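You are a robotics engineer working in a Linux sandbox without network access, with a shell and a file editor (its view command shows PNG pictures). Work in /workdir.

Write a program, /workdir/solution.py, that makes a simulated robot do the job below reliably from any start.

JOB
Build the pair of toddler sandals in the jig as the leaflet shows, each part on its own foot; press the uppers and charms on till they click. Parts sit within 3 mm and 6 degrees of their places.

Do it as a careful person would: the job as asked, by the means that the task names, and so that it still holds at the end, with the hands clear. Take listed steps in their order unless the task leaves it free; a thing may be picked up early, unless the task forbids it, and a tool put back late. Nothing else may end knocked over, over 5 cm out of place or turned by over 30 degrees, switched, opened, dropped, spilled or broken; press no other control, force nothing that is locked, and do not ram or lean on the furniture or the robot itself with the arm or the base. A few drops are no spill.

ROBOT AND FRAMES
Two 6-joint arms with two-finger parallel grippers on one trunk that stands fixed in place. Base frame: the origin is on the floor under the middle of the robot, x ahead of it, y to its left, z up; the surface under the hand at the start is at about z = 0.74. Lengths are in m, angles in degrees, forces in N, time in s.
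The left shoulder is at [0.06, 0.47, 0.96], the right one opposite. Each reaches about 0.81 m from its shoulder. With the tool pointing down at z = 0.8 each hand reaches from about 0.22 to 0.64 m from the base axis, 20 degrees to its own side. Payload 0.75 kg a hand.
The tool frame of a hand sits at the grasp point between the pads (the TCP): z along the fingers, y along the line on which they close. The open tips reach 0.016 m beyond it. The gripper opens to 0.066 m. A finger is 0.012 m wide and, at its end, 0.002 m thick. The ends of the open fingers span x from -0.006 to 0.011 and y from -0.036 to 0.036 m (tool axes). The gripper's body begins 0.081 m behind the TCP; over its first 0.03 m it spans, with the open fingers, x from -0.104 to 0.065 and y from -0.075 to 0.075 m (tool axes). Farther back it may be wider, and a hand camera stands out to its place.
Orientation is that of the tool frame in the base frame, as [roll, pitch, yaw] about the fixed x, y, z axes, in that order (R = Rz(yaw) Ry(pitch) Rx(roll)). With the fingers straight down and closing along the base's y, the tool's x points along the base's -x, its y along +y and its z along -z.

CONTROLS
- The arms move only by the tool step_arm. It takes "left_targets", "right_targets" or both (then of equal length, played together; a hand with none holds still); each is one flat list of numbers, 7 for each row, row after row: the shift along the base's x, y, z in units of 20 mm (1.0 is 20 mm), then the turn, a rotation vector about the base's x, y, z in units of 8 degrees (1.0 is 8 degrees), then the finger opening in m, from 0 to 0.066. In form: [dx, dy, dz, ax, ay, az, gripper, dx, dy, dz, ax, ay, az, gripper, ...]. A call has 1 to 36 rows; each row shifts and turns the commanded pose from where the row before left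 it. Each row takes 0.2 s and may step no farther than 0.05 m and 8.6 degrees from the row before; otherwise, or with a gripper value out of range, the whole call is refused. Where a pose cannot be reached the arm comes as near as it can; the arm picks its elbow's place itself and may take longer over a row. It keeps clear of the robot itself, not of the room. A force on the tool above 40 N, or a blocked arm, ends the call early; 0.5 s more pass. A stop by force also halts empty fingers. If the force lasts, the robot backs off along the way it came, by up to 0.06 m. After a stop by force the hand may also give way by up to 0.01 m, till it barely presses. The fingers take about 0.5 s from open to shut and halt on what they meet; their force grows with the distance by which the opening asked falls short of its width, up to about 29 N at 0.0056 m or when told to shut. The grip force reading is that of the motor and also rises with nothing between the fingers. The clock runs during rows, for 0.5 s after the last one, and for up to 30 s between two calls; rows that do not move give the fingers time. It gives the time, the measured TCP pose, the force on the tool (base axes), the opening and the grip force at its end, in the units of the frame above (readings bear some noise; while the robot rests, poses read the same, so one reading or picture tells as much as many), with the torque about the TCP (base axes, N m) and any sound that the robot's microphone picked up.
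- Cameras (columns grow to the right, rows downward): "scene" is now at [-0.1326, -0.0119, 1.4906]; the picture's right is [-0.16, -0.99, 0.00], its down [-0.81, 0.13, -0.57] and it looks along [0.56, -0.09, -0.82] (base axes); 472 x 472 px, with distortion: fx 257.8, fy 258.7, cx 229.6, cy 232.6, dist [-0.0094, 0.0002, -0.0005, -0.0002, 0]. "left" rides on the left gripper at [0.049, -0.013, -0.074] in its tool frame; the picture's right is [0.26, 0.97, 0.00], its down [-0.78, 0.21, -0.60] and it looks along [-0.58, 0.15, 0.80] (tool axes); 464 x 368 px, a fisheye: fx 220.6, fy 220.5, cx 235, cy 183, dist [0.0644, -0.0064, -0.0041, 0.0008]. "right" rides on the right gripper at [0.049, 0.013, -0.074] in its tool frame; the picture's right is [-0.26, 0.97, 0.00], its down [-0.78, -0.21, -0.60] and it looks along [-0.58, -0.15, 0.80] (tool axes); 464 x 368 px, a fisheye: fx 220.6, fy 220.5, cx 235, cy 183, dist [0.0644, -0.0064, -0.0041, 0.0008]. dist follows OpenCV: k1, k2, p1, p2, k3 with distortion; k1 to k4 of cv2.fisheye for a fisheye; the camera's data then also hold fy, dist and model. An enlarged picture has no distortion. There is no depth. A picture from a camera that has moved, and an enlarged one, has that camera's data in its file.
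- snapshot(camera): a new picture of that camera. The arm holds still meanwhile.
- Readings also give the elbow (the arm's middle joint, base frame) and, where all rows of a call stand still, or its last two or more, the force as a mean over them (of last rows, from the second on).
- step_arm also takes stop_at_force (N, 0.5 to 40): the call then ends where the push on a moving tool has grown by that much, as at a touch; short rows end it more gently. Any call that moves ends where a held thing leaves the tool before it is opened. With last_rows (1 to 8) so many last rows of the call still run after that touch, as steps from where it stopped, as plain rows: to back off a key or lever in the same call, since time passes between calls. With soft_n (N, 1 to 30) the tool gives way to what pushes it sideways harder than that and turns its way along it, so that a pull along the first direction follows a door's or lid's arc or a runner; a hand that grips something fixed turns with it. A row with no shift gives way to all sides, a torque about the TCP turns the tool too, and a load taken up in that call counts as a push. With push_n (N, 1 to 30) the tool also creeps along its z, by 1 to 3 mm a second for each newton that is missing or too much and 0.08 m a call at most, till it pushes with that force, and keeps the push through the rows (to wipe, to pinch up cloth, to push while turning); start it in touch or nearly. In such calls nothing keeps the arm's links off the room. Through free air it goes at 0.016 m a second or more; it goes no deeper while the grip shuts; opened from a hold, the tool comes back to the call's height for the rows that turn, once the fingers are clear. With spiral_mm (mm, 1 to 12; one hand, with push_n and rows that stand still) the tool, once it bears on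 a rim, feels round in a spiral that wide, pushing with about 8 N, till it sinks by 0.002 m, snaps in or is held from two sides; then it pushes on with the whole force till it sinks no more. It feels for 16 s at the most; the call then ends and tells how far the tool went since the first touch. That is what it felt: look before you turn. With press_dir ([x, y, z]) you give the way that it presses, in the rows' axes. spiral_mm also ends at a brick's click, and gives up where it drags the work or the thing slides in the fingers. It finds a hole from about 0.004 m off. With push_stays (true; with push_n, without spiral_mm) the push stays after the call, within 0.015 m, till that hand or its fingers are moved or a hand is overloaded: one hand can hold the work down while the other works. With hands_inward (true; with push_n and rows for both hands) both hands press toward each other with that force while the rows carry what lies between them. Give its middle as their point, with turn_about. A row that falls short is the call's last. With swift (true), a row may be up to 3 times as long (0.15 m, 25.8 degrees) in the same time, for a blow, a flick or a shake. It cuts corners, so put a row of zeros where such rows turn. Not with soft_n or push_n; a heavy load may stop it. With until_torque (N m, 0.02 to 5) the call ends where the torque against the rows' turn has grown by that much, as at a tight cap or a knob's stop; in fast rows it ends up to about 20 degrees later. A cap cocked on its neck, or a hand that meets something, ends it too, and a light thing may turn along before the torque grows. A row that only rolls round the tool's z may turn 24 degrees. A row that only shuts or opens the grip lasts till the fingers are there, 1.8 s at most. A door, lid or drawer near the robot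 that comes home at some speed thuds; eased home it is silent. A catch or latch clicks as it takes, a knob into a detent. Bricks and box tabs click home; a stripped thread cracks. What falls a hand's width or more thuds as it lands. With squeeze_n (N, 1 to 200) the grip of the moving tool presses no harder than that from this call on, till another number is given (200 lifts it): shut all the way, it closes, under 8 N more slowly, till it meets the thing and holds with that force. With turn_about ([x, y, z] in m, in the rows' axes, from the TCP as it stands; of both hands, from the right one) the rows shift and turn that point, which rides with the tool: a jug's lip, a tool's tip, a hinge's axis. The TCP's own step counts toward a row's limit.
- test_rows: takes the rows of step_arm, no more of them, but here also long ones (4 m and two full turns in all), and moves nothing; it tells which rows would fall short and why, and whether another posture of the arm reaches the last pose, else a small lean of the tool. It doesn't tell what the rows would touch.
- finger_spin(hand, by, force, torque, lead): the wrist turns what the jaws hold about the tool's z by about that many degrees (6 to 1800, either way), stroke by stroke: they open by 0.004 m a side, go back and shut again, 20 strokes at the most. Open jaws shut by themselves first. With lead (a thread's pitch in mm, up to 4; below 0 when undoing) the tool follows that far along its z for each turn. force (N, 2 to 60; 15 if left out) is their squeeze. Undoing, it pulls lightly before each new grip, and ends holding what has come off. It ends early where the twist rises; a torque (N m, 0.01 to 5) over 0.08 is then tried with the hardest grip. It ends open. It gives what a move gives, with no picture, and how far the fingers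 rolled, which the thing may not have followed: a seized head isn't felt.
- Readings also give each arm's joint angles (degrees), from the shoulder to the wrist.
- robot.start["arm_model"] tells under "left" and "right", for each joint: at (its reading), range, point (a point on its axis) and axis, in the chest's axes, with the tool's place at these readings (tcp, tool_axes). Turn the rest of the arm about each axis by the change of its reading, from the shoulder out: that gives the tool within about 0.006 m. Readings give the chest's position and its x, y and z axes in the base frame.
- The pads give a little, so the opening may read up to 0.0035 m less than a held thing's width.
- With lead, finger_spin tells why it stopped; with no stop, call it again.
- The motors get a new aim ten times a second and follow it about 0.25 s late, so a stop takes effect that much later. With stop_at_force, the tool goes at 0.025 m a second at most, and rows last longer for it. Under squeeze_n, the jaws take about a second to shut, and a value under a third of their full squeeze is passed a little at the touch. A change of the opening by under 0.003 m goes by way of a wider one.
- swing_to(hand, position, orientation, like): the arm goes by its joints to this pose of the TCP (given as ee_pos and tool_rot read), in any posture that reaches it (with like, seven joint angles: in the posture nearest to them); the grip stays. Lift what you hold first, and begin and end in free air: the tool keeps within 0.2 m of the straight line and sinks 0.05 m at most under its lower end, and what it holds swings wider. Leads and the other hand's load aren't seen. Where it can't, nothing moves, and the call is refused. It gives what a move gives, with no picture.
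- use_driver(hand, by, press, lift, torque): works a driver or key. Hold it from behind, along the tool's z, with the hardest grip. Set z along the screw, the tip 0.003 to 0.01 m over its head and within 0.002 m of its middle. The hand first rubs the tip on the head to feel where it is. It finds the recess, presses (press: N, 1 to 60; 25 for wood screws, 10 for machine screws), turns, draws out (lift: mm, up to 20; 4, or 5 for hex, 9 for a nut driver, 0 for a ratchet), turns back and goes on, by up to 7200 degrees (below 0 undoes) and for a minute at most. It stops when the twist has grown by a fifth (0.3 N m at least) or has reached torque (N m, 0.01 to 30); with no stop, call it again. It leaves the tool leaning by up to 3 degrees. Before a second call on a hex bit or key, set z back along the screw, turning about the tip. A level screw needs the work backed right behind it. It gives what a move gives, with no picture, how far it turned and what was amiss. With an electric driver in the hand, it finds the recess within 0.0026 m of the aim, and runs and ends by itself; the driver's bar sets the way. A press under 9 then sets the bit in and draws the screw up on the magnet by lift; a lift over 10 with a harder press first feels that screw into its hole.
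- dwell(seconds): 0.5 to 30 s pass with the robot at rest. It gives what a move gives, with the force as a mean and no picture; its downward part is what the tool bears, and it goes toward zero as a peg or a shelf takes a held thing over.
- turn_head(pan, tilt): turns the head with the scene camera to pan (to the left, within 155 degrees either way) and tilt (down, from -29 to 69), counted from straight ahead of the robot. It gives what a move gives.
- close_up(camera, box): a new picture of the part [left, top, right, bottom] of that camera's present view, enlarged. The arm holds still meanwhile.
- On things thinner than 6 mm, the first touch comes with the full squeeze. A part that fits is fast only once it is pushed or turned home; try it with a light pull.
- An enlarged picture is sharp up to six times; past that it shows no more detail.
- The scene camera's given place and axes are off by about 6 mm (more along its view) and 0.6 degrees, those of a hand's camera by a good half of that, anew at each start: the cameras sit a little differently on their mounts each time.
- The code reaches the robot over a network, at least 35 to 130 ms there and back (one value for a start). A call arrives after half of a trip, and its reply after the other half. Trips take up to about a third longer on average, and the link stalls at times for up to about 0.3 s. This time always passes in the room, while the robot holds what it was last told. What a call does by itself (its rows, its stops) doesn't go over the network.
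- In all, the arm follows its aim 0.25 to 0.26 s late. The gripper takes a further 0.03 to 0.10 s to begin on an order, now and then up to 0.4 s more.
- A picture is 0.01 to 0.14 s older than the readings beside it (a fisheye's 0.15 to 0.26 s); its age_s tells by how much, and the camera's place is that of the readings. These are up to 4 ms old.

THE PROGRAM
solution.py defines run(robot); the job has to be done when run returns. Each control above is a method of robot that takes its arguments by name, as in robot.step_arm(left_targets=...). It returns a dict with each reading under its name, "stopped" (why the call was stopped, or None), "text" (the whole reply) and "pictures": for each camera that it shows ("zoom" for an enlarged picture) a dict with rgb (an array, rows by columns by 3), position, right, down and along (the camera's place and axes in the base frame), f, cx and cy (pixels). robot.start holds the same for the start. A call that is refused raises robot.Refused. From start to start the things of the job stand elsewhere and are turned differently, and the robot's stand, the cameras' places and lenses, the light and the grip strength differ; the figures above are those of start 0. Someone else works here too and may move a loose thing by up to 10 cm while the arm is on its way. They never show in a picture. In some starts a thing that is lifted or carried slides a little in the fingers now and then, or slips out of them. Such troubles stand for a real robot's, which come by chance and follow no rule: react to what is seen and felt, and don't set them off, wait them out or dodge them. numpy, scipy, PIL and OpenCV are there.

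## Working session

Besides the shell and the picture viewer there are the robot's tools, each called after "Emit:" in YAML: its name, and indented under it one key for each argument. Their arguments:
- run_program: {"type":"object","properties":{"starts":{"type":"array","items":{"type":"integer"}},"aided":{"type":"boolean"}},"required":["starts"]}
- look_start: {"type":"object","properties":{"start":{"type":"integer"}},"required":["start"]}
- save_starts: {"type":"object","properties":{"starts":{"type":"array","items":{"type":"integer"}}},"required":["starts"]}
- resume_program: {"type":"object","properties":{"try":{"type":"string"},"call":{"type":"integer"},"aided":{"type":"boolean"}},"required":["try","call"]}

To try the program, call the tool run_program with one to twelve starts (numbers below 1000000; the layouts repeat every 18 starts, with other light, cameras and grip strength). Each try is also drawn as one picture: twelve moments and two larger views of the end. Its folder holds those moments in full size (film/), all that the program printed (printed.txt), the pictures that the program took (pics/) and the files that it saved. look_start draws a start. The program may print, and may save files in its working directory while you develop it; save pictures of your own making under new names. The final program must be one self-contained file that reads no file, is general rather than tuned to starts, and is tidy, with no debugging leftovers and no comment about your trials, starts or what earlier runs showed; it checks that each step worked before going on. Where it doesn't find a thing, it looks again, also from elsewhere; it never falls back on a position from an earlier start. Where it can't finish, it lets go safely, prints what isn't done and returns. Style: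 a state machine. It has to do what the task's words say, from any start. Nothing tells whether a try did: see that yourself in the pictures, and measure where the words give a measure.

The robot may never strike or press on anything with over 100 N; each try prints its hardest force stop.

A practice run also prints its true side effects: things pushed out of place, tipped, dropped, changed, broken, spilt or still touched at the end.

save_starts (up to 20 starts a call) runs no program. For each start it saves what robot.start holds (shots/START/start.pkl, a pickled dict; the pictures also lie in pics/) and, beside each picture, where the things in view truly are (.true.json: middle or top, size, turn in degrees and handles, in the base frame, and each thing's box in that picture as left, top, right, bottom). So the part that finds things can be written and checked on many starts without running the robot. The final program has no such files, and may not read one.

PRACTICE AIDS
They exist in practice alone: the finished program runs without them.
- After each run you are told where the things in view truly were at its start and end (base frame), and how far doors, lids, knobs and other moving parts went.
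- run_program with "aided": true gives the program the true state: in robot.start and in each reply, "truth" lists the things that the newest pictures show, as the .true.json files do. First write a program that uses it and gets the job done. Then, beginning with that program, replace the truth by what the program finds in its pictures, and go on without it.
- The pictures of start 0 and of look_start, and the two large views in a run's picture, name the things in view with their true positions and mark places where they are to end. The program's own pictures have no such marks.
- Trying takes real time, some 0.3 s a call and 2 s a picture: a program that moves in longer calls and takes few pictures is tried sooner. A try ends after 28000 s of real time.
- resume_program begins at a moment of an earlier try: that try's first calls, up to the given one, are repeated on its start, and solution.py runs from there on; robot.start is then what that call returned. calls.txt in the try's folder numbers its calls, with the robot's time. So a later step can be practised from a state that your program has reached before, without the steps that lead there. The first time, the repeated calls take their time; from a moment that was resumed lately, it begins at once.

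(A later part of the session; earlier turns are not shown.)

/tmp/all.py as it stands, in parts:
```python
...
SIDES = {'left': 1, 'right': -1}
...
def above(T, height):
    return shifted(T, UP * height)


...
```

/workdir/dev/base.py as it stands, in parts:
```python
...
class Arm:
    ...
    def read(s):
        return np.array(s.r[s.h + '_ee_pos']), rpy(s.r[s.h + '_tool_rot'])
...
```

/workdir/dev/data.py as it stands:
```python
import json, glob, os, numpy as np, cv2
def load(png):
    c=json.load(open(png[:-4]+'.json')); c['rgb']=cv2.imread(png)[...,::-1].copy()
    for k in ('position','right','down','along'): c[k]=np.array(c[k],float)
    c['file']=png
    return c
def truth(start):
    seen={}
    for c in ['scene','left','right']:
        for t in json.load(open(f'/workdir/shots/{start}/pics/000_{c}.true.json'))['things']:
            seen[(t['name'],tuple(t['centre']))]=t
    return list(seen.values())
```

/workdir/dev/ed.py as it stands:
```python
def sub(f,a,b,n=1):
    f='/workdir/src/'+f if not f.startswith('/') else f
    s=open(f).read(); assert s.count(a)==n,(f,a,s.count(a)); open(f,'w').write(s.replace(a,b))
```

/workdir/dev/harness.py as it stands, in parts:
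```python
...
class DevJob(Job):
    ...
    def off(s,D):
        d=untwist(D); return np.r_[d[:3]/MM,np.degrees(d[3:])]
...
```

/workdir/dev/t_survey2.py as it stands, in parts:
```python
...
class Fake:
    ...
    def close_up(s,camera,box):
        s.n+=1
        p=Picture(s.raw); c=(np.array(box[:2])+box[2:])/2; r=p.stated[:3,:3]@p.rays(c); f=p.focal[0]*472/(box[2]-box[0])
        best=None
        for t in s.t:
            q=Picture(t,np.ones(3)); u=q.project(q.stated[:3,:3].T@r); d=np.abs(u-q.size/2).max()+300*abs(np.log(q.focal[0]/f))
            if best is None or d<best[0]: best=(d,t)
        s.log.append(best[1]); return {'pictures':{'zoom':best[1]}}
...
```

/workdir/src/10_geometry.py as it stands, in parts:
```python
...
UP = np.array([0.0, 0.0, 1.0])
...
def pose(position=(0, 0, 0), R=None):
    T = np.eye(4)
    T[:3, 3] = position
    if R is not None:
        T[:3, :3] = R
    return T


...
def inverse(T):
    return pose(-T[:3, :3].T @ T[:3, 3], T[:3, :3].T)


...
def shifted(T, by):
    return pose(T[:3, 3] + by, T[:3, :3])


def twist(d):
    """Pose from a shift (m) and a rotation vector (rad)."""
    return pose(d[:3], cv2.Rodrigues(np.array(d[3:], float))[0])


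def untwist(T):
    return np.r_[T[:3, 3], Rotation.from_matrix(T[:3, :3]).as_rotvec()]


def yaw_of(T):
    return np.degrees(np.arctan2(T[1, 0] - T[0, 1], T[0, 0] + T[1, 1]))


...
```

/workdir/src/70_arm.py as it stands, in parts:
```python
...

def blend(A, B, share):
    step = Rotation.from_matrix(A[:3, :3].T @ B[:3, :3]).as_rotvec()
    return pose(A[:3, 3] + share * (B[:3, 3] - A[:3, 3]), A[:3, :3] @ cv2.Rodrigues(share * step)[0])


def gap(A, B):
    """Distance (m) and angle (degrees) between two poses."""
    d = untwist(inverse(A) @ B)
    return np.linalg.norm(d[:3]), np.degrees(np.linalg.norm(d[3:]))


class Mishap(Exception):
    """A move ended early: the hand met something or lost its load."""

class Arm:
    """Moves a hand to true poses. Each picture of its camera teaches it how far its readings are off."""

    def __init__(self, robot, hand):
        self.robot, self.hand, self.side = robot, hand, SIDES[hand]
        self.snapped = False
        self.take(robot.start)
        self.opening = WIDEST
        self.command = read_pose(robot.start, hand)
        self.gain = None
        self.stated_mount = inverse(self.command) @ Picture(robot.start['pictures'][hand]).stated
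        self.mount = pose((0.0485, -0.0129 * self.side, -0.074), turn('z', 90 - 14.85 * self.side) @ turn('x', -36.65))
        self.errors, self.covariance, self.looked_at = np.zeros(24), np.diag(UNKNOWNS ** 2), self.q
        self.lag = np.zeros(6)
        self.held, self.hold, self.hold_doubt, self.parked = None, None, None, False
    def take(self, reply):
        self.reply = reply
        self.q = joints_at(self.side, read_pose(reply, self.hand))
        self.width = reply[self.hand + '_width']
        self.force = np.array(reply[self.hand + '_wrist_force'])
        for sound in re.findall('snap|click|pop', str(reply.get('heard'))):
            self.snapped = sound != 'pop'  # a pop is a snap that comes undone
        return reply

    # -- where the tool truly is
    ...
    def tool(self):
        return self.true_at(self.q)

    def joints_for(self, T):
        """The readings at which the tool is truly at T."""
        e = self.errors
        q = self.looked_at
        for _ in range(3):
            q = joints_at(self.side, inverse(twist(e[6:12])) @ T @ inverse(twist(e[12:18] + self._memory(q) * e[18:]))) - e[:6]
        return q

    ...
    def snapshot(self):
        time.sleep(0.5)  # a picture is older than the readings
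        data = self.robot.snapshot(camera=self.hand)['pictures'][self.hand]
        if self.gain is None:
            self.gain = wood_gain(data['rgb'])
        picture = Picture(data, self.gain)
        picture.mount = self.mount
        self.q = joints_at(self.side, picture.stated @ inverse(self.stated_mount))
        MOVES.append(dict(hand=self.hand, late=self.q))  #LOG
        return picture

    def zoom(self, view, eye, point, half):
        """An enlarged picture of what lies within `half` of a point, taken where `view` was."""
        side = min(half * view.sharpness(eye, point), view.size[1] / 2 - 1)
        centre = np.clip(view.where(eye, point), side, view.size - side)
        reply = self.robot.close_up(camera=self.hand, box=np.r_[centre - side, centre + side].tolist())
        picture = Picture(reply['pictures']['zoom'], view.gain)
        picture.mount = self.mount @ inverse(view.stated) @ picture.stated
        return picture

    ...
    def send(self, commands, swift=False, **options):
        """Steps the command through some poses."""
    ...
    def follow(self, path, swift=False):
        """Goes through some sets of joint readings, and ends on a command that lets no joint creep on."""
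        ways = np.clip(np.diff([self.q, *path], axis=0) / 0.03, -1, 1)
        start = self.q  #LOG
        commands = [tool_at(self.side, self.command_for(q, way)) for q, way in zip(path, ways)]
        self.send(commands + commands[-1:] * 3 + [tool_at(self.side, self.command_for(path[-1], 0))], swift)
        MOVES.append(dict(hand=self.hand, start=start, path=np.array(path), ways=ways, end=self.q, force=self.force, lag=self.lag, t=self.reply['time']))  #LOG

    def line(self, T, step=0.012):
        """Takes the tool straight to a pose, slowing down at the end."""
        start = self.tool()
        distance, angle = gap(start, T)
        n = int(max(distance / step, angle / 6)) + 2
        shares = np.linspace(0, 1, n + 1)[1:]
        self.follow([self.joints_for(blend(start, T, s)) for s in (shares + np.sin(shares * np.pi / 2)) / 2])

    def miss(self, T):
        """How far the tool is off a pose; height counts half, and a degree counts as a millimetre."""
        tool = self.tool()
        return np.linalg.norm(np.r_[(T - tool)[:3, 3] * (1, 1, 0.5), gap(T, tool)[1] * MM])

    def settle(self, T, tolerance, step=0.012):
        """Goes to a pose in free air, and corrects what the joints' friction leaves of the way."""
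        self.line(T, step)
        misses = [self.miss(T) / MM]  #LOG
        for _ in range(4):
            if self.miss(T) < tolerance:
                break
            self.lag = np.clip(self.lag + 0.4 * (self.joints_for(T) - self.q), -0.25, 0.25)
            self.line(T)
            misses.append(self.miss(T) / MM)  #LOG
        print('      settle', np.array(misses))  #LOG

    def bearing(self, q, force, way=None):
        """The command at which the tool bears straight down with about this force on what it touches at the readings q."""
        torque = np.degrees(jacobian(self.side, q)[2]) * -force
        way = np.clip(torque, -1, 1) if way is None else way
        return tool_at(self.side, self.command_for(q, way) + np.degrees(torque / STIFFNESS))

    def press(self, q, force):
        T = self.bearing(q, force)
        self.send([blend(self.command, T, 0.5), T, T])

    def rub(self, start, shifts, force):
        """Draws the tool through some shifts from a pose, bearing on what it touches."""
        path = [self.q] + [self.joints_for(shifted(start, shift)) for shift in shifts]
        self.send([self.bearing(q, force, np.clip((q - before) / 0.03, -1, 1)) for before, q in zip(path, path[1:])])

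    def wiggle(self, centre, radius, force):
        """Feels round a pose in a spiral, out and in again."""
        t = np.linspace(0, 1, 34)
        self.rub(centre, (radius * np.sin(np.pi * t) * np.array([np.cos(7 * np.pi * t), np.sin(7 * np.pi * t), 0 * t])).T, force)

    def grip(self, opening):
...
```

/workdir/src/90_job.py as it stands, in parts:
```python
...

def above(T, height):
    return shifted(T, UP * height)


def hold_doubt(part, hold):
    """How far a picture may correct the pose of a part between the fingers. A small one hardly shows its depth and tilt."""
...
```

```bash
cd /workdir; sed -n 1,75p runs/020_start4/log.txt | cut -c1-230; grep CHOOSE runs/020_start4/log.txt | cut -c1-60; cat dev/st.py; cat dev/lib.py
```

```text
calibrate left 0.066 0.9858156028368794 [1.98 0.39 2.17 0.09 0.06 0.28]
calibrate left 0.0117 0.9180327868852459 [2.08 0.44 2.05 0.14 0.02 0.29]
calibrate right 0.066 0.9628378378378378 [-0.52  0.01  0.45  0.07  0.15  0.04]
calibrate right 0.0117 0.8852459016393442 [-0.8   0.12  0.34  0.15  0.28  0.  ]
[48 42s 96r] look#0 left blur 26.7 d [ 9.14 -7.54  6.99  1.68 -2.05  1.12] Ljig:0.89/498 Louts:1.00/106 Rmids:0.99/123 Rheel:0.67/54
[50 48s 104r] look#1 left blur 4.2 d [ 1.11 -0.62 -0.06 -0.32 -0.2   0.02] Ljig:0.95/331 Louts:0.97/130 Rmids:1.00/27 Rheel:0.73/63 Rhear:0.94/17
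[53 58s 114r] look#2 right blur 25.9 d [ 4.01 10.33  1.48 -1.08 -0.52 -0.07] Ljig:0.90/556 Louts:0.99/95 Lball:0.91/22 Rfoot:0.79/68
[55 65s 121r] look#3 right blur 4.5 d [ 0.69 -0.4   0.48  0.84 -0.4  -0.17] Ljig:0.91/576 Lball:0.91/22 Rfoot:0.72/29 Rhear:0.89/18
[55 65s 122r] CHOOSE left outsole [('left', 22, 0.3, [0.49, 0.06], 49), ('left', 22, 0.2, [0.35, 0.06], 49), ('right', 22, 0.6, [0.35, 0.06], 49), ('right', 22, 0.2, [0.47, -0.06], 49)]
[58 75s 134r] look#4 left blur 4.0 d [ 1.64  0.26  0.64 -0.06 -0.1   0.08] Ljig:0.66/307 Rmids:1.00/150 Lfoot:0.03/34
      focus 0.99/150 moved [ 0.31  0.26 -0.   -0.    0.   -0.37] true-est [-9.4   5.68 -0.41] yaw 0.5 tilt 0
[60 79s 140r] look#5 left blur 1.6 d [ 0.65 -0.73  0.15  0.15 -0.14 -0.04] Ljig:0.55/221 Rmids:0.99/115
      focus 0.95/215 moved [ 0.18  0.03 -0.   -0.   -0.    0.03] true-est [-9.38  5.5  -0.41] yaw 0.4 tilt 0
      settle [0.64]
[61 82s 142r] at grasp [ 0.46 -0.33  0.23 -0.04 -0.09  0.15] [-0.5  0.6  0. ]
[62 84s 143r] gripped 0.0491 0.0488 33.3
[65 90s 155r] look#6 left blur 4.7 d [-0.53 -0.25 -0.33 -0.18  0.07 -0.02] Ljig:0.85/147 Rmids:0.97/99 Rheel:0.75/63 Lstar:0.88/17
      held 0.94/220 moved [-0.09 -0.41 -0.56  0.06 -0.13  0.02] true-est [-9.06  4.86  0.99] yaw 0.3 tilt 0
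[67 96s 162r] set down [-0.54  1.05 -0.1 ] [-1.2  2.   0.7]
[71 100s 169r] look#7 left blur 1.6 d [ 0.34  0.29 -0.75 -0.14  0.18 -0.04] Ljig:0.76/179 Rmids:1.00/121 Rheel:0.69/51 Lstar:0.65/20
      focus 1.00/454 moved [-1.94  0.66 -0.   -0.    0.    0.04] true-est [-8.6   4.99 -0.41] yaw -0.0 tilt 0
[71 100s 169r] INSPECT left outsole loose [-1.94  0.66 -0.   -0.    0.    0.04] 1.0 False
[71 100s 170r] CHOOSE left outsole [('right', 22, 0.4, [0.35, 0.06], 51), ('right', 22, 0.4, [0.47, -0.06], 51)]
[74 110s 180r] look#8 right blur 5.7 d [ 1.06 -0.98 -2.11  0.3  -0.22  0.14] Ljig:0.87/161 Rheel:0.67/67 Lstra:0.51/110 Lstar:0.83/23
      focus 0.99/150 moved [ 0.46 -0.3  -0.   -0.    0.   -0.04] true-est [-8.57  5.53 -0.41] yaw 0.0 tilt 0
[76 114s 186r] look#9 right blur 1.9 d [-0.02 -0.65 -0.08  0.07 -0.04 -0.01] Ljig:0.57/86 Rheel:0.82/79 Lstra:0.67/15 Lstar:0.69/29
      focus 0.79/190 moved [ 0.05  0.59 -0.    0.   -0.   -0.05] true-est [-9.1   5.28 -0.4 ] yaw 0.1 tilt 0
      settle [1.37 1.26 2.2  2.75 0.8 ]
      settle [1.16]
[82 126s 196r] at grasp [ 0.99 -0.65 -0.19  0.11  0.27 -0.2 ] [1.1 0.8 0.5]
[83 128s 198r] gripped 0.0517 0.0506 33.1
[86 132s 206r] look#10 right blur 2.8 d [ 0.53  0.4   0.22 -0.22  0.2  -0.13] Ljig:0.93/254 Rmids:0.80/128 Lstar:0.59/17 Rhear:0.94/16
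      held 0.92/200 moved [-1.27  1.19  0.03  0.41  0.26 -0.15] true-est [-8.07  6.81 -0.57] yaw 0.6 tilt 0
[89 136s 214r] look#11 right blur 1.4 d [ 0.07 -0.38  0.42  0.07 -0.05  0.09] Ljig:0.88/568 Rmids:0.88/58 Lstar:0.51/45 Rhear:0.88/42
      held 0.87/429 moved [-0.03 -0.2  -0.33 -0.24  0.27 -0.01] true-est [-8.55  6.09  0.42] yaw 0.7 tilt 0
      settle [0.48]
[91 142s 219r] probed [ 0.18 -0.28 -5.53] [-0.4 -0.1 -0.2] False
[92 144s 221r] lowered [0.99 1.33 2.06] [ 0.9  2.  -0.3]
[96 147s 229r] look#12 right blur 1.2 d [-0.   -0.09 -0.13 -0.15 -0.02 -0.08] Ljig:0.77/810 Rmids:0.95/130 Rfoot:0.00/21 Lstar:0.68/19 Rhear:0.94/17
      focus 0.94/456 moved [-0.56 -0.77 -0.41  0.17 -0.22  0.21] true-est [-7.68  6.46  0.21] yaw 0.2 tilt 0
[96 147s 229r] INSPECT left outsole placed [-0.56 -0.77 -0.41  0.17 -0.22  0.21] 0.94 False
[96 147s 229r] CHOOSE right outsole [('right', 12, 0.4, [0.47, -0.49], 49), ('right', 12, 0.4, [0.47, -0.17], 49)]
[98 153s 235r] look#13 right blur 5.4 d [-0.45  0.18 -0.59  1.21 -0.11  0.32] Lmids:0.93/15 Rfoot:0.62/48 Ltoe :0.95/43 Lheel:0.59/46
      focus 0.99/166 moved [ 0.12  0.12 -0.   -0.   -0.   -0.24] true-est [-5.43  7.32 -0.41] yaw 0.5 tilt 0
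[100 157s 240r] look#14 right blur 2.7 d [ 0.34 -0.61 -0.56 -0.26  0.16 -0.11] Ltoe :0.85/46 Lheel:0.33/52
      focus 0.94/226 moved [-0.37 -0.24 -0.    0.   -0.    0.16] true-est [-5.19  6.94 -0.41] yaw 0.4 tilt 0
      settle [0.34]
      settle [0.84]
[102 161s 243r] at grasp [ 0.77  0.23 -0.4   0.03  0.3  -0.19] [-2.8  0.5  0.1]
[103 163s 245r] gripped 0.0491 0.0488 32.9
[106 169s 254r] look#15 right blur 3.5 d [ 0.71  0.53  0.1  -0.23  0.25 -0.2 ] Ljig:0.79/156 Louts:0.96/108 Lball:0.83/29 Rfoot:0.94/81 Lheel:0.75/67
      held 0.94/239 moved [ 0.11  0.29 -0.2   0.04 -0.23  0.22] true-est [-7.97  6.2   0.02] yaw 0.5 tilt 0
[109 172s 264r] look#16 right blur 1.6 d [-0.05 -0.8  -0.06  0.03  0.02  0.09] Ljig:0.83/360 Louts:0.99/101 Lball:0.62/13 Rfoot:0.89/152 Lheel:0.79/19
      held 0.92/483 moved [-0.05  0.11  0.07  0.16 -0.2   0.02] true-est [-7.66  6.36 -0.12] yaw 0.3 tilt 0
      settle [1.06 0.64]
[112 181s 273r] probed [ 0.41  0.01 -4.79] [0.8 0.6 0.8] False
[113 183s 275r] lowered [0.71 0.12 3.6 ] [-1.6 -2.2  1.3]
[117 186s 284r] look#17 right blur 1.2 d [-0.18  0.12 -0.3  -0.16  0.14  0.03] Ljig:0.78/652 Louts:0.97/105 Lball:0.83/29 Rfoot:0.90/82 Lheel:0.77/64
      focus 0.97/494 moved [-0.1   0.73 -0.04 -0.08  0.19  0.81] true-est [-7.51  6.8  -0.14] yaw 0.6 tilt 0
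[117 186s 284r] INSPECT right outsole placed [-0.1   0.73 -0.04 -0.08  0.19  0.81] 0.97 False
[117 186s 284r] CHOOSE left midsole [('right', 0, 0.9, [0.56, -0.4], 49), ('right', 0, 1.0, [0.47, -0.06], 49)]
[119 191s 290r] look#18 right blur 2.9 d [ 0.29 -1.    1.   -0.37  0.   -0.06] Ljig:0.19/27 Rfoot:0.76/91
      focus 1.00/236 moved [ 0.72 -0.33  0.   -0.    0.    0.08] true-est [-5.65  9.18 -0.03] yaw 0.9 tilt 0
[121 195s 294r] look#19 right blur 2.2 d [ 0.11 -1.13  0.06 -0.35 -0.09 -0.16] Rfoot:0.66/74
      focus 0.99/315 moved [ 0.93  0.02  0.   -0.    0.    0.12] true-est [-5.79 10.09 -0.03] yaw 0.8 tilt 0
      settle [0.84]
      settle [1.02]
[123 199s 298r] at grasp [ 0.87 -0.25  0.85  0.02  0.18  0.07] [-0.1  0.3 -0.2]
[124 201s 300r] gripped 0.0489 0.0488 32.7
[127 206s 310r] look#20 right blur 3.1 d [ 0.77  1.43 -0.27  0.2  -0.04  0.06] Ljig:0.81/205 Routs:0.95/109 Rmids:0.77/57 Rfoot:0.69/86
      held 0.74/327 moved [-0.17 -0.18  0.18 -0.09 -0.01 -0.16] true-est [-8.13  6.26 -1.08] yaw 0.8 tilt 1
[130 210s 320r] look#21 right blur 1.5 d [ 0.05  0.21  0.37  0.12 -0.06 -0.01] Ljig:0.71/355 Routs:0.97/155 Rfoot:0.56/54
      held 0.78/738 moved [-0.04  0.03  0.08 -0.03  0.19  0.06] true-est [-8.1   6.44 -0.33] yaw 0.2 tilt 1
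      settle [1.19 0.82 1.13 1.81 2.23]
[136 224s 336r] probed [-0.56  0.02 -7.2 ] [ 3.4  3.8 -0.6] False
[55 65s 122r] CHOOSE left outsole [('left', 22, 0.3, [0.49, 
[71 100s 170r] CHOOSE left outsole [('right', 22, 0.4, [0.35
[96 147s 229r] CHOOSE right outsole [('right', 12, 0.4, [0.4
[117 186s 284r] CHOOSE left midsole [('right', 0, 0.9, [0.56
[141 230s 350r] CHOOSE right midsole [('left', 22, 0.2, [0.5
[158 267s 395r] CHOOSE right midsole [('right', 22, 0.3, [0.
[188 328s 478r] CHOOSE left ball cushion [('right', 22, 0.2,
[191 334s 487r] CHOOSE left ball cushion [('right', 22, 0.2,
[217 383s 574r] CHOOSE right ball cushion [('right', 28, 0.4
[220 390s 583r] CHOOSE right ball cushion [('right', 28, 0.3
[248 442s 672r] CHOOSE left heel cushion [('right', 34, 0.9,
[277 500s 759r] CHOOSE right heel cushion [('right', 22, 0.4
[302 548s 835r] CHOOSE left footbed [('left', 30, 4.3, [0.52
[328 608s 934r] CHOOSE right footbed [('right', 12, 0.4, [0.
[350 654s 1005r] CHOOSE left toe cap [('right', 30, 0.7, [0.
[378 714s 1103r] CHOOSE right toe cap [('left', 0, 1.4, [0.6
[396 754s 1152r] CHOOSE right toe cap [('right', 30, 0.7, [0
[422 806s 1242r] CHOOSE left heel cup [('right', 22, 0.2, [0
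[443 849s 1322r] CHOOSE right heel cup [('left', 22, 0.2, [0
[460 887s 1368r] CHOOSE right heel cup [('right', 22, 0.2, [
[486 943s 1458r] CHOOSE left strap [('left', 22, 0.3, [0.31,
[502 978s 1498r] CHOOSE left strap [('right', 22, 0.3, [0.26
[529 1042s 1630r] CHOOSE right strap [('right', 22, 0.3, [0.
[557 1105s 1733r] CHOOSE left clover [('right', 22, 0.2, [0.
[560 1116s 1743r] CHOOSE left clover [('right', 22, 0.2, [0.
import sys,re,glob,numpy as np
# per-part insertion summary
rows={}
for run in sys.argv[1:]:
  for f in sorted(glob.glob(f'/workdir/runs/{run}*/log.txt')):
    part=None; ev=[]
    for l in open(f):
        m=re.search(r'CHOOSE (\w+) ([\w ]+?) (\[|None)',l)
        if m: part=(m[2],m[1][0])
        m=re.search(r'\] (probed|wiggled|lowered|press \d+) \[([^\]]*)\]',l)
        if m: v=np.array(m[2].split(),float); ev.append(f"{m[1][0]}{m[1][6:] if m[1].startswith('press') else ''}({v[0]:.1f},{v[1]:.1f},{v[2]:.1f})")
        if 'heard' in l and 'TEXT' in l: ev.append(l.split('heard:')[1].strip().upper())
        if 'REPLAN' in l: ev.append('REPLAN')
        if 'STOP' in l: ev.append('SLIP' if 'left the tool' in l else 'FORCE')
        m=re.search(r'INSPECT .* placed \[([^\]]*)\] ([\d.]+)',l)
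        if m:
            v=np.array(m[1].split(),float); rows.setdefault(part[0],[]).append(f"{f.split('/')[-2][4:]:8s}{part[1]} "+' '.join(ev)[:230]+' => '+' '.join(f'{x:.1f}' for x in v)+f' s{m[2]}'); ev=[]
for k,v in rows.items():
    print(k); print('\n'.join('  '+x for x in v))
import glob, json, pickle, sys, time
def _src(upto):
    txt=''.join(open(f).read() for f in sorted(glob.glob('/workdir/src/[0-9]*.py')) if int(f.split('/')[-1][:2])<=upto)
    return txt.replace('#PARAMS',"S = {k: np.array(v, float) for k, v in json.load(open('/workdir/src/params.json')).items()}")
exec(compile(_src(99),'/tmp/all.py','exec')); open('/tmp/all.py','w').write(_src(99))
exec(open('/workdir/dev/data.py').read())
np.set_printoptions(precision=2,suppress=True,linewidth=200)
def overlay(pic,eye,bodies,scale=2,spacing=3,crop=None,found=True):
    im=cv2.resize(pic.raw,None,fx=scale,fy=scale,interpolation=cv2.INTER_CUBIC)
    e=Edges(pic,eye,bodies,spacing)
    if len(e.owner):
        e.locate(eye,bodies); e.search(2.5); m=e.misses()
        for p,w,d in zip(e.pixel,e.weight,m):
            c=(0,255,0) if (w>0.15 and abs(d)<1.2) else (255,0,255)
            cv2.circle(im,tuple(int(round(v*8)) for v in (p+0.5)*scale-0.5),6,c,-1,cv2.LINE_AA,3)
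        if crop:
            sel=e.pixel if crop is True else e.pixel[e.owner==crop-1]
            c=(sel.min(0)+sel.max(0))/2; h=np.ptp(sel,axis=0).max()/2+10
            a=np.maximum((c-h)*scale,0).astype(int); b=((c+h)*scale).astype(int); im=im[a[1]:b[1],a[0]:b[0]]
    return im
def sheet(ims,out,cols=3,size=500,labels=None):
    rows=(len(ims)+cols-1)//cols; hh=min(size,max(int(size*im.shape[0]/im.shape[1]) for im in ims)); W=np.zeros((rows*hh,cols*size,3),np.uint8)
    for k,im in enumerate(ims):
        s=min(size/im.shape[1],hh/im.shape[0]); im=cv2.resize(im,None,fx=s,fy=s,interpolation=cv2.INTER_AREA if s<1 else cv2.INTER_CUBIC)[:hh,:size].copy()
        if labels: cv2.putText(im,str(labels[k]),(3,14),0,0.45,(255,0,0),1,cv2.LINE_AA)
        W[(k//cols)*hh:(k//cols)*hh+im.shape[0],(k%cols)*size:(k%cols)*size+im.shape[1]]=im
    cv2.imwrite(out,W[...,::-1])
TNAME={'outsole':'outsole','midsole':'midsole','footbed':'footbed','toe cap':'toe cap','instep strap':'strap','heel cup':'heel cup'}
_M={}
def mesh_of(kind,foot='L',fresh=False):
    if fresh or (kind,foot) not in _M: _M[kind,foot]=build(kind,foot)
    return _M[kind,foot]
def kind_of(name):
    if name.endswith('cushion'): return name,'L'
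    if name.endswith('charm'): return name.split()[0],'L'
    return TNAME[name.split(' ',1)[1]],name[0].upper()
def true_pose(t):
    k=kind_of(t['name']); m=mesh_of(*k)
    T=flat(t['centre'][0],t['centre'][1],0.74,t['yaw'])
    return k,T@pose((-m.middle[0],-m.middle[1],0))
def build(kind,foot): return jig_mesh() if kind=='jig' else fingers_mesh(foot) if kind=='fingers' else part_mesh(kind,foot)
def rpy(r): return Rotation.from_euler('xyz',r,degrees=True).as_matrix()
```

View /workdir/start0/pics/000_scene.png

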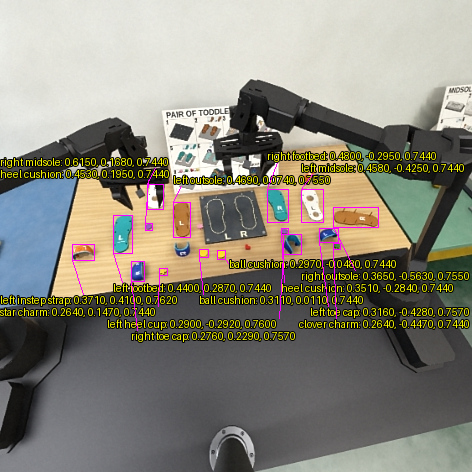

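```bash
cd /workdir; cp -r src dev/src_bak4; cat dev/ed.py; cat > /tmp/e1.py <<'EOF'
exec(open('/workdir/dev/ed.py').read())
A='/workdir/src/70_arm.py'
sub(A,'''class Arm:
    """Moves a hand to true poses. Each picture of its camera teaches it how far its readings are off."""

    def __init__(self, robot, hand):
        self.robot, self.hand, self.side = robot, hand, SIDES[hand]
        self.snapped = False
''','''class Ear:
    """Keeps count of the snaps that hold. A pop is a snap that comes undone."""

    def __init__(self):
        self.holding, self.clicked = 0, False

    def listen(self, reply):
        for sound in re.findall('snap|click|pop', str(reply.get('heard'))):
            self.holding += -1 if sound == 'pop' else 1
            self.clicked |= sound != 'pop'
        return reply


class Arm:
    """Moves a hand to true poses. Each picture of its camera teaches it how far its readings are off."""

    def __init__(self, robot, hand, ear):
        self.robot, self.hand, self.side, self.ear = robot, hand, SIDES[hand], ear
''')
sub(A,'''        self.reply = reply
''','''        self.reply = self.ear.listen(reply)
''')
sub(A,'''        for sound in re.findall('snap|click|pop', str(reply.get('heard'))):
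            self.snapped = sound != 'pop'  # a pop is a snap that comes undone
        return reply
''','')
sub(A,"data = self.robot.snapshot(camera=self.hand)['pictures'][self.hand]","data = self.ear.listen(self.robot.snapshot(camera=self.hand))['pictures'][self.hand]")
sub(A,"reply = self.robot.close_up(camera=self.hand, box=np.r_[centre - side, centre + side].tolist())","reply = self.ear.listen(self.robot.close_up(camera=self.hand, box=np.r_[centre - side, centre + side].tolist()))")
sub(A,'''        for _ in range(4):
            if self.miss(T) < tolerance:''','''        for slack in (1, 1.3, 1.6, 2):
            if self.miss(T) < slack * tolerance:''')
sub(A,'''    def bearing(self, q, force, way=None):''','''    def over(self, T):
        """How far the tool is above a pose."""
        return (self.tool() - T)[2, 3]

    def lower(self, T, stride):
        """Goes down to a pose a stride at a time, and ends early where the tool doesn't follow."""
        start = self.over(T)
        for height in np.linspace(start, 0, int(max(start, 0) / stride) + 2)[1:]:
            self.line(above(T, height), step=0.004)
            if self.over(T) > height + 0.003:
                break

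    def rise(self, height):
        self.line(above(self.tool(), height), step=0.015)

    def bearing(self, q, force, way=None):''')
sub(A,'''    def press(self, q, force):
        T = self.bearing(q, force)
''','''    def press(self, force):
        T = self.bearing(self.q, force)
''')
sub(A,'''    def rub(self, start, shifts, force):
        """Draws the tool through some shifts from a pose, bearing on what it touches."""
        path = [self.q] + [self.joints_for(shifted(start, shift)) for shift in shifts]
        self.send([self.bearing(q, force, np.clip((q - before) / 0.03, -1, 1)) for before, q in zip(path, path[1:])])

    def wiggle(self, centre, radius, force):
        """Feels round a pose in a spiral, out and in again."""
        t = np.linspace(0, 1, 34)
        self.rub(centre, (radius * np.sin(np.pi * t) * np.array([np.cos(7 * np.pi * t), np.sin(7 * np.pi * t), 0 * t])).T, force)
''','''    def rub(self, start, shifts, force, until=None):
        """Draws the tool through some shifts from a pose, bearing on what it touches, at most till a test holds."""
        path = [self.q] + [self.joints_for(shifted(start, shift)) for shift in shifts]
        commands = [self.bearing(q, force, np.clip((q - before) / 0.03, -1, 1)) for before, q in zip(path, path[1:])]
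        stretch = 6 if until else len(commands)
        for first in range(0, len(commands), stretch):
            self.send(commands[first:first + stretch])
            if until and until():
                break

    def wiggle(self, centre, radius, force, until=None):
        """Feels round a pose, at the tool's present height, in a spiral out and in again."""
        t = np.linspace(0, 1, 36)
        spiral = radius * np.sin(np.pi * t) * np.array([np.cos(7 * np.pi * t), np.sin(7 * np.pi * t), 0 * t])
        self.rub(above(centre, self.over(centre)), spiral.T, force, until)
''')
G='/workdir/src/10_geometry.py'
sub(G,'''def twist(d):''','''def above(T, height):
    return shifted(T, UP * height)


def twist(d):''')
sub(G,'''def yaw_of(T):''','''def blend(A, B, share):
    step = Rotation.from_matrix(A[:3, :3].T @ B[:3, :3]).as_rotvec()
    return pose(A[:3, 3] + share * (B[:3, 3] - A[:3, 3]), A[:3, :3] @ cv2.Rodrigues(share * step)[0])


def gap(A, B):
    """Distance (m) and angle (degrees) between two poses."""
    d = untwist(inverse(A) @ B)
    return np.linalg.norm(d[:3]), np.degrees(np.linalg.norm(d[3:]))


def yaw_of(T):''')
sub(A,'''def blend(A, B, share):
    step = Rotation.from_matrix(A[:3, :3].T @ B[:3, :3]).as_rotvec()
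    return pose(A[:3, 3] + share * (B[:3, 3] - A[:3, 3]), A[:3, :3] @ cv2.Rodrigues(share * step)[0])


def gap(A, B):
    """Distance (m) and angle (degrees) between two poses."""
    d = untwist(inverse(A) @ B)
    return np.linalg.norm(d[:3]), np.degrees(np.linalg.norm(d[3:]))


''','')
EOF
python3 /tmp/e1.py; cat dev/lk.py; cat dev/vl.py; cat dev/t_plan.py; cat dev/data.py
```

```text
def sub(f,a,b,n=1):
    f='/workdir/src/'+f if not f.startswith('/') else f
    s=open(f).read(); assert s.count(a)==n,(f,a,s.count(a)); open(f,'w').write(s.replace(a,b))
# view looks: vl.py run idx...
exec(open('/workdir/dev/lib.py').read())
def load_look(run,k):
    D=pickle.load(open(f'/workdir/runs/{run}/looks/{k:03d}.pkl','rb')); pics=[]
    for d in D['pics']:
        p=Picture.__new__(Picture); p.__dict__.update(d,_maps={}); p.rgb=(p.raw*(p.gain/255)).astype(np.float32); pics.append(p)
    D['pictures']=pics
    D['bodies']=[Body(mesh_for(*shape),T1,doubt) for kind,foot,shape,state,T0,T1,doubt in D['parts']]
    D['carried']=[Body(fingers_mesh(D['width']),np.eye(4),carried=True,mute=True)]
    if D['held']: D['carried'].append(Body(mesh_for(*D['held'][0]),D['held'][2],D['held'][3],carried=True))
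    return D
exec(open('/workdir/dev/harness.py').read().split('class Spy')[0])
def true_for(D,kind,foot,m):
    tr=D['truth']; tr=tr.get('things',tr) if isinstance(tr,dict) else tr
    c=[t for t in tr if _kind(t['name'])[0]==kind and _kind(t['name'])[1] in (None,foot)]
    return min(c,key=lambda t:np.linalg.norm(np.array(t['centre'])-m)) if c else None
def refit(D,reaches=(7,4,2.5)):
    eye,cov=fit(D['pictures'],D['eye'],D['expected'][2],D['bodies']+D['carried'],reaches); return eye
def items(runs,kinds):
  for run in runs:
    for f in sorted(glob.glob(f'/workdir/runs/{run}/looks/*.pkl')):
        k=int(f[-7:-4]); D0=pickle.load(open(f,'rb'))
        kind=D0['held'][0][0] if D0['held'] else D0['focus'][0] if D0['focus'] else None
        if kind not in kinds or len(D0['pics'])<2: continue
        D=load_look(run,k)
        if D['held']: B=D['carried'][1]; st='held'; foot=D['held'][0][1]
        else:
            i=[p[:2] for p in D['parts']].index(D['focus']); B=D['bodies'][i]; st=D['parts'][i][3]; foot=D['focus'][1]
        yield run,k,D,B,kind,foot,st
# view looks: vl.py run idx...
exec(open('/workdir/dev/lib.py').read())
def load_look(run,k):
    D=pickle.load(open(f'/workdir/runs/{run}/looks/{k:03d}.pkl','rb')); pics=[]
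    for d in D['pics']:
        p=Picture.__new__(Picture); p.__dict__.update(d,_maps={}); p.rgb=(p.raw*(p.gain/255)).astype(np.float32); pics.append(p)
    D['pictures']=pics
    D['bodies']=[Body(mesh_for(*shape),T1,doubt) for kind,foot,shape,state,T0,T1,doubt in D['parts']]
    D['carried']=[Body(fingers_mesh(D['width']),np.eye(4),carried=True,mute=True)]
    if D['held']: D['carried'].append(Body(mesh_for(*D['held'][0]),D['held'][2],D['held'][3],carried=True))
    return D
if __name__=='__main__':
    ims=[];lab=[]
    for k in map(int,sys.argv[2:]):
        D=load_look(sys.argv[1],k)
        for p in D['pictures']: ims.append(overlay(p,D['eye'],D['bodies']+D['carried'],2)); lab.append(k)
    n=len(ims); sheet(ims,'/tmp/a.png',1 if n==1 else 2 if n<=4 else 3,928 if n<=2 else 760 if n<=4 else 560,lab)
exec(open('/workdir/dev/lib.py').read())
class A:
    def __init__(s,h): s.hand,s.side=h,SIDES[h]
def bench_of(st):
    L=pickle.load(open(f'/workdir/dev/lay/{st}.pkl','rb')); b=Bench(None); b.table,b.leaflet=L['table'],L['leaflet']
    for p in [b.jig]+b.parts: p.T=L['parts'][p.kind,p.foot]
    return b
def why(b,arms,p):
    ter=Terrain(b,without=p); out=[]
    for name,Ts in (('src',[p.T]),('dst',b.seats(p))):
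        n=[0,0,0]
        for a in arms:
            for g in grasps_for(*p.shape):
                for T in Ts:
                    if not np.isfinite(strain(a.side,T@g.T)): continue
                    n[0]+=1
                    if ter.body_room(a.side,T@g.T)>0.006:
                        n[1]+=1; n[2]+=bool(np.isfinite(clearance_cost(ter,a.side,T@g.T,g.width,2*(name=='dst'))[0]))
        out.append(f'{name}{n}')
    return f"{p.name} {np.round(p.T[:2,3],2)} {yaw_of(p.T):.0f} "+' '.join(out)
if __name__=='__main__':
  arms=[A('left'),A('right')]
  for st in map(int,sys.argv[2:]):
    b=bench_of(st); out=[]; t0=time.time(); print('start',st,'jig',b.jig.T[:2,3],round(yaw_of(b.jig.T)))
    for p in b.parts:
        if p.T is None: p.T=b.seat(p); continue
        leg=Route(b,arms,p).first_leg()
        if leg is None: print('  NONE',st,why(b,arms,p))
        if sys.argv[1]=='v': print('  ',p.name,None if leg is None else (round(leg.total,1),leg.route))
        out.append(f"{p.foot}{''.join(w[0] for w in p.kind.split()) if ' ' in p.kind else p.kind[:4]}:"+('NONE' if leg is None else ''.join(r[0][0] for r in leg.route[::2])+f'{max(r[2] for r in leg.route):.0f}'+'*'*any(r[4]<6 for r in leg.route)))
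        p.T=b.seat(p); p.state='placed'
    print('  ',' '.join(out),round(time.time()-t0))
import json, glob, os, numpy as np, cv2
def load(png):
    c=json.load(open(png[:-4]+'.json')); c['rgb']=cv2.imread(png)[...,::-1].copy()
    for k in ('position','right','down','along'): c[k]=np.array(c[k],float)
    c['file']=png
    return c
def truth(start):
    seen={}
    for c in ['scene','left','right']:
        for t in json.load(open(f'/workdir/shots/{start}/pics/000_{c}.true.json'))['things']:
            seen[(t['name'],tuple(t['centre']))]=t
    return list(seen.values())
```

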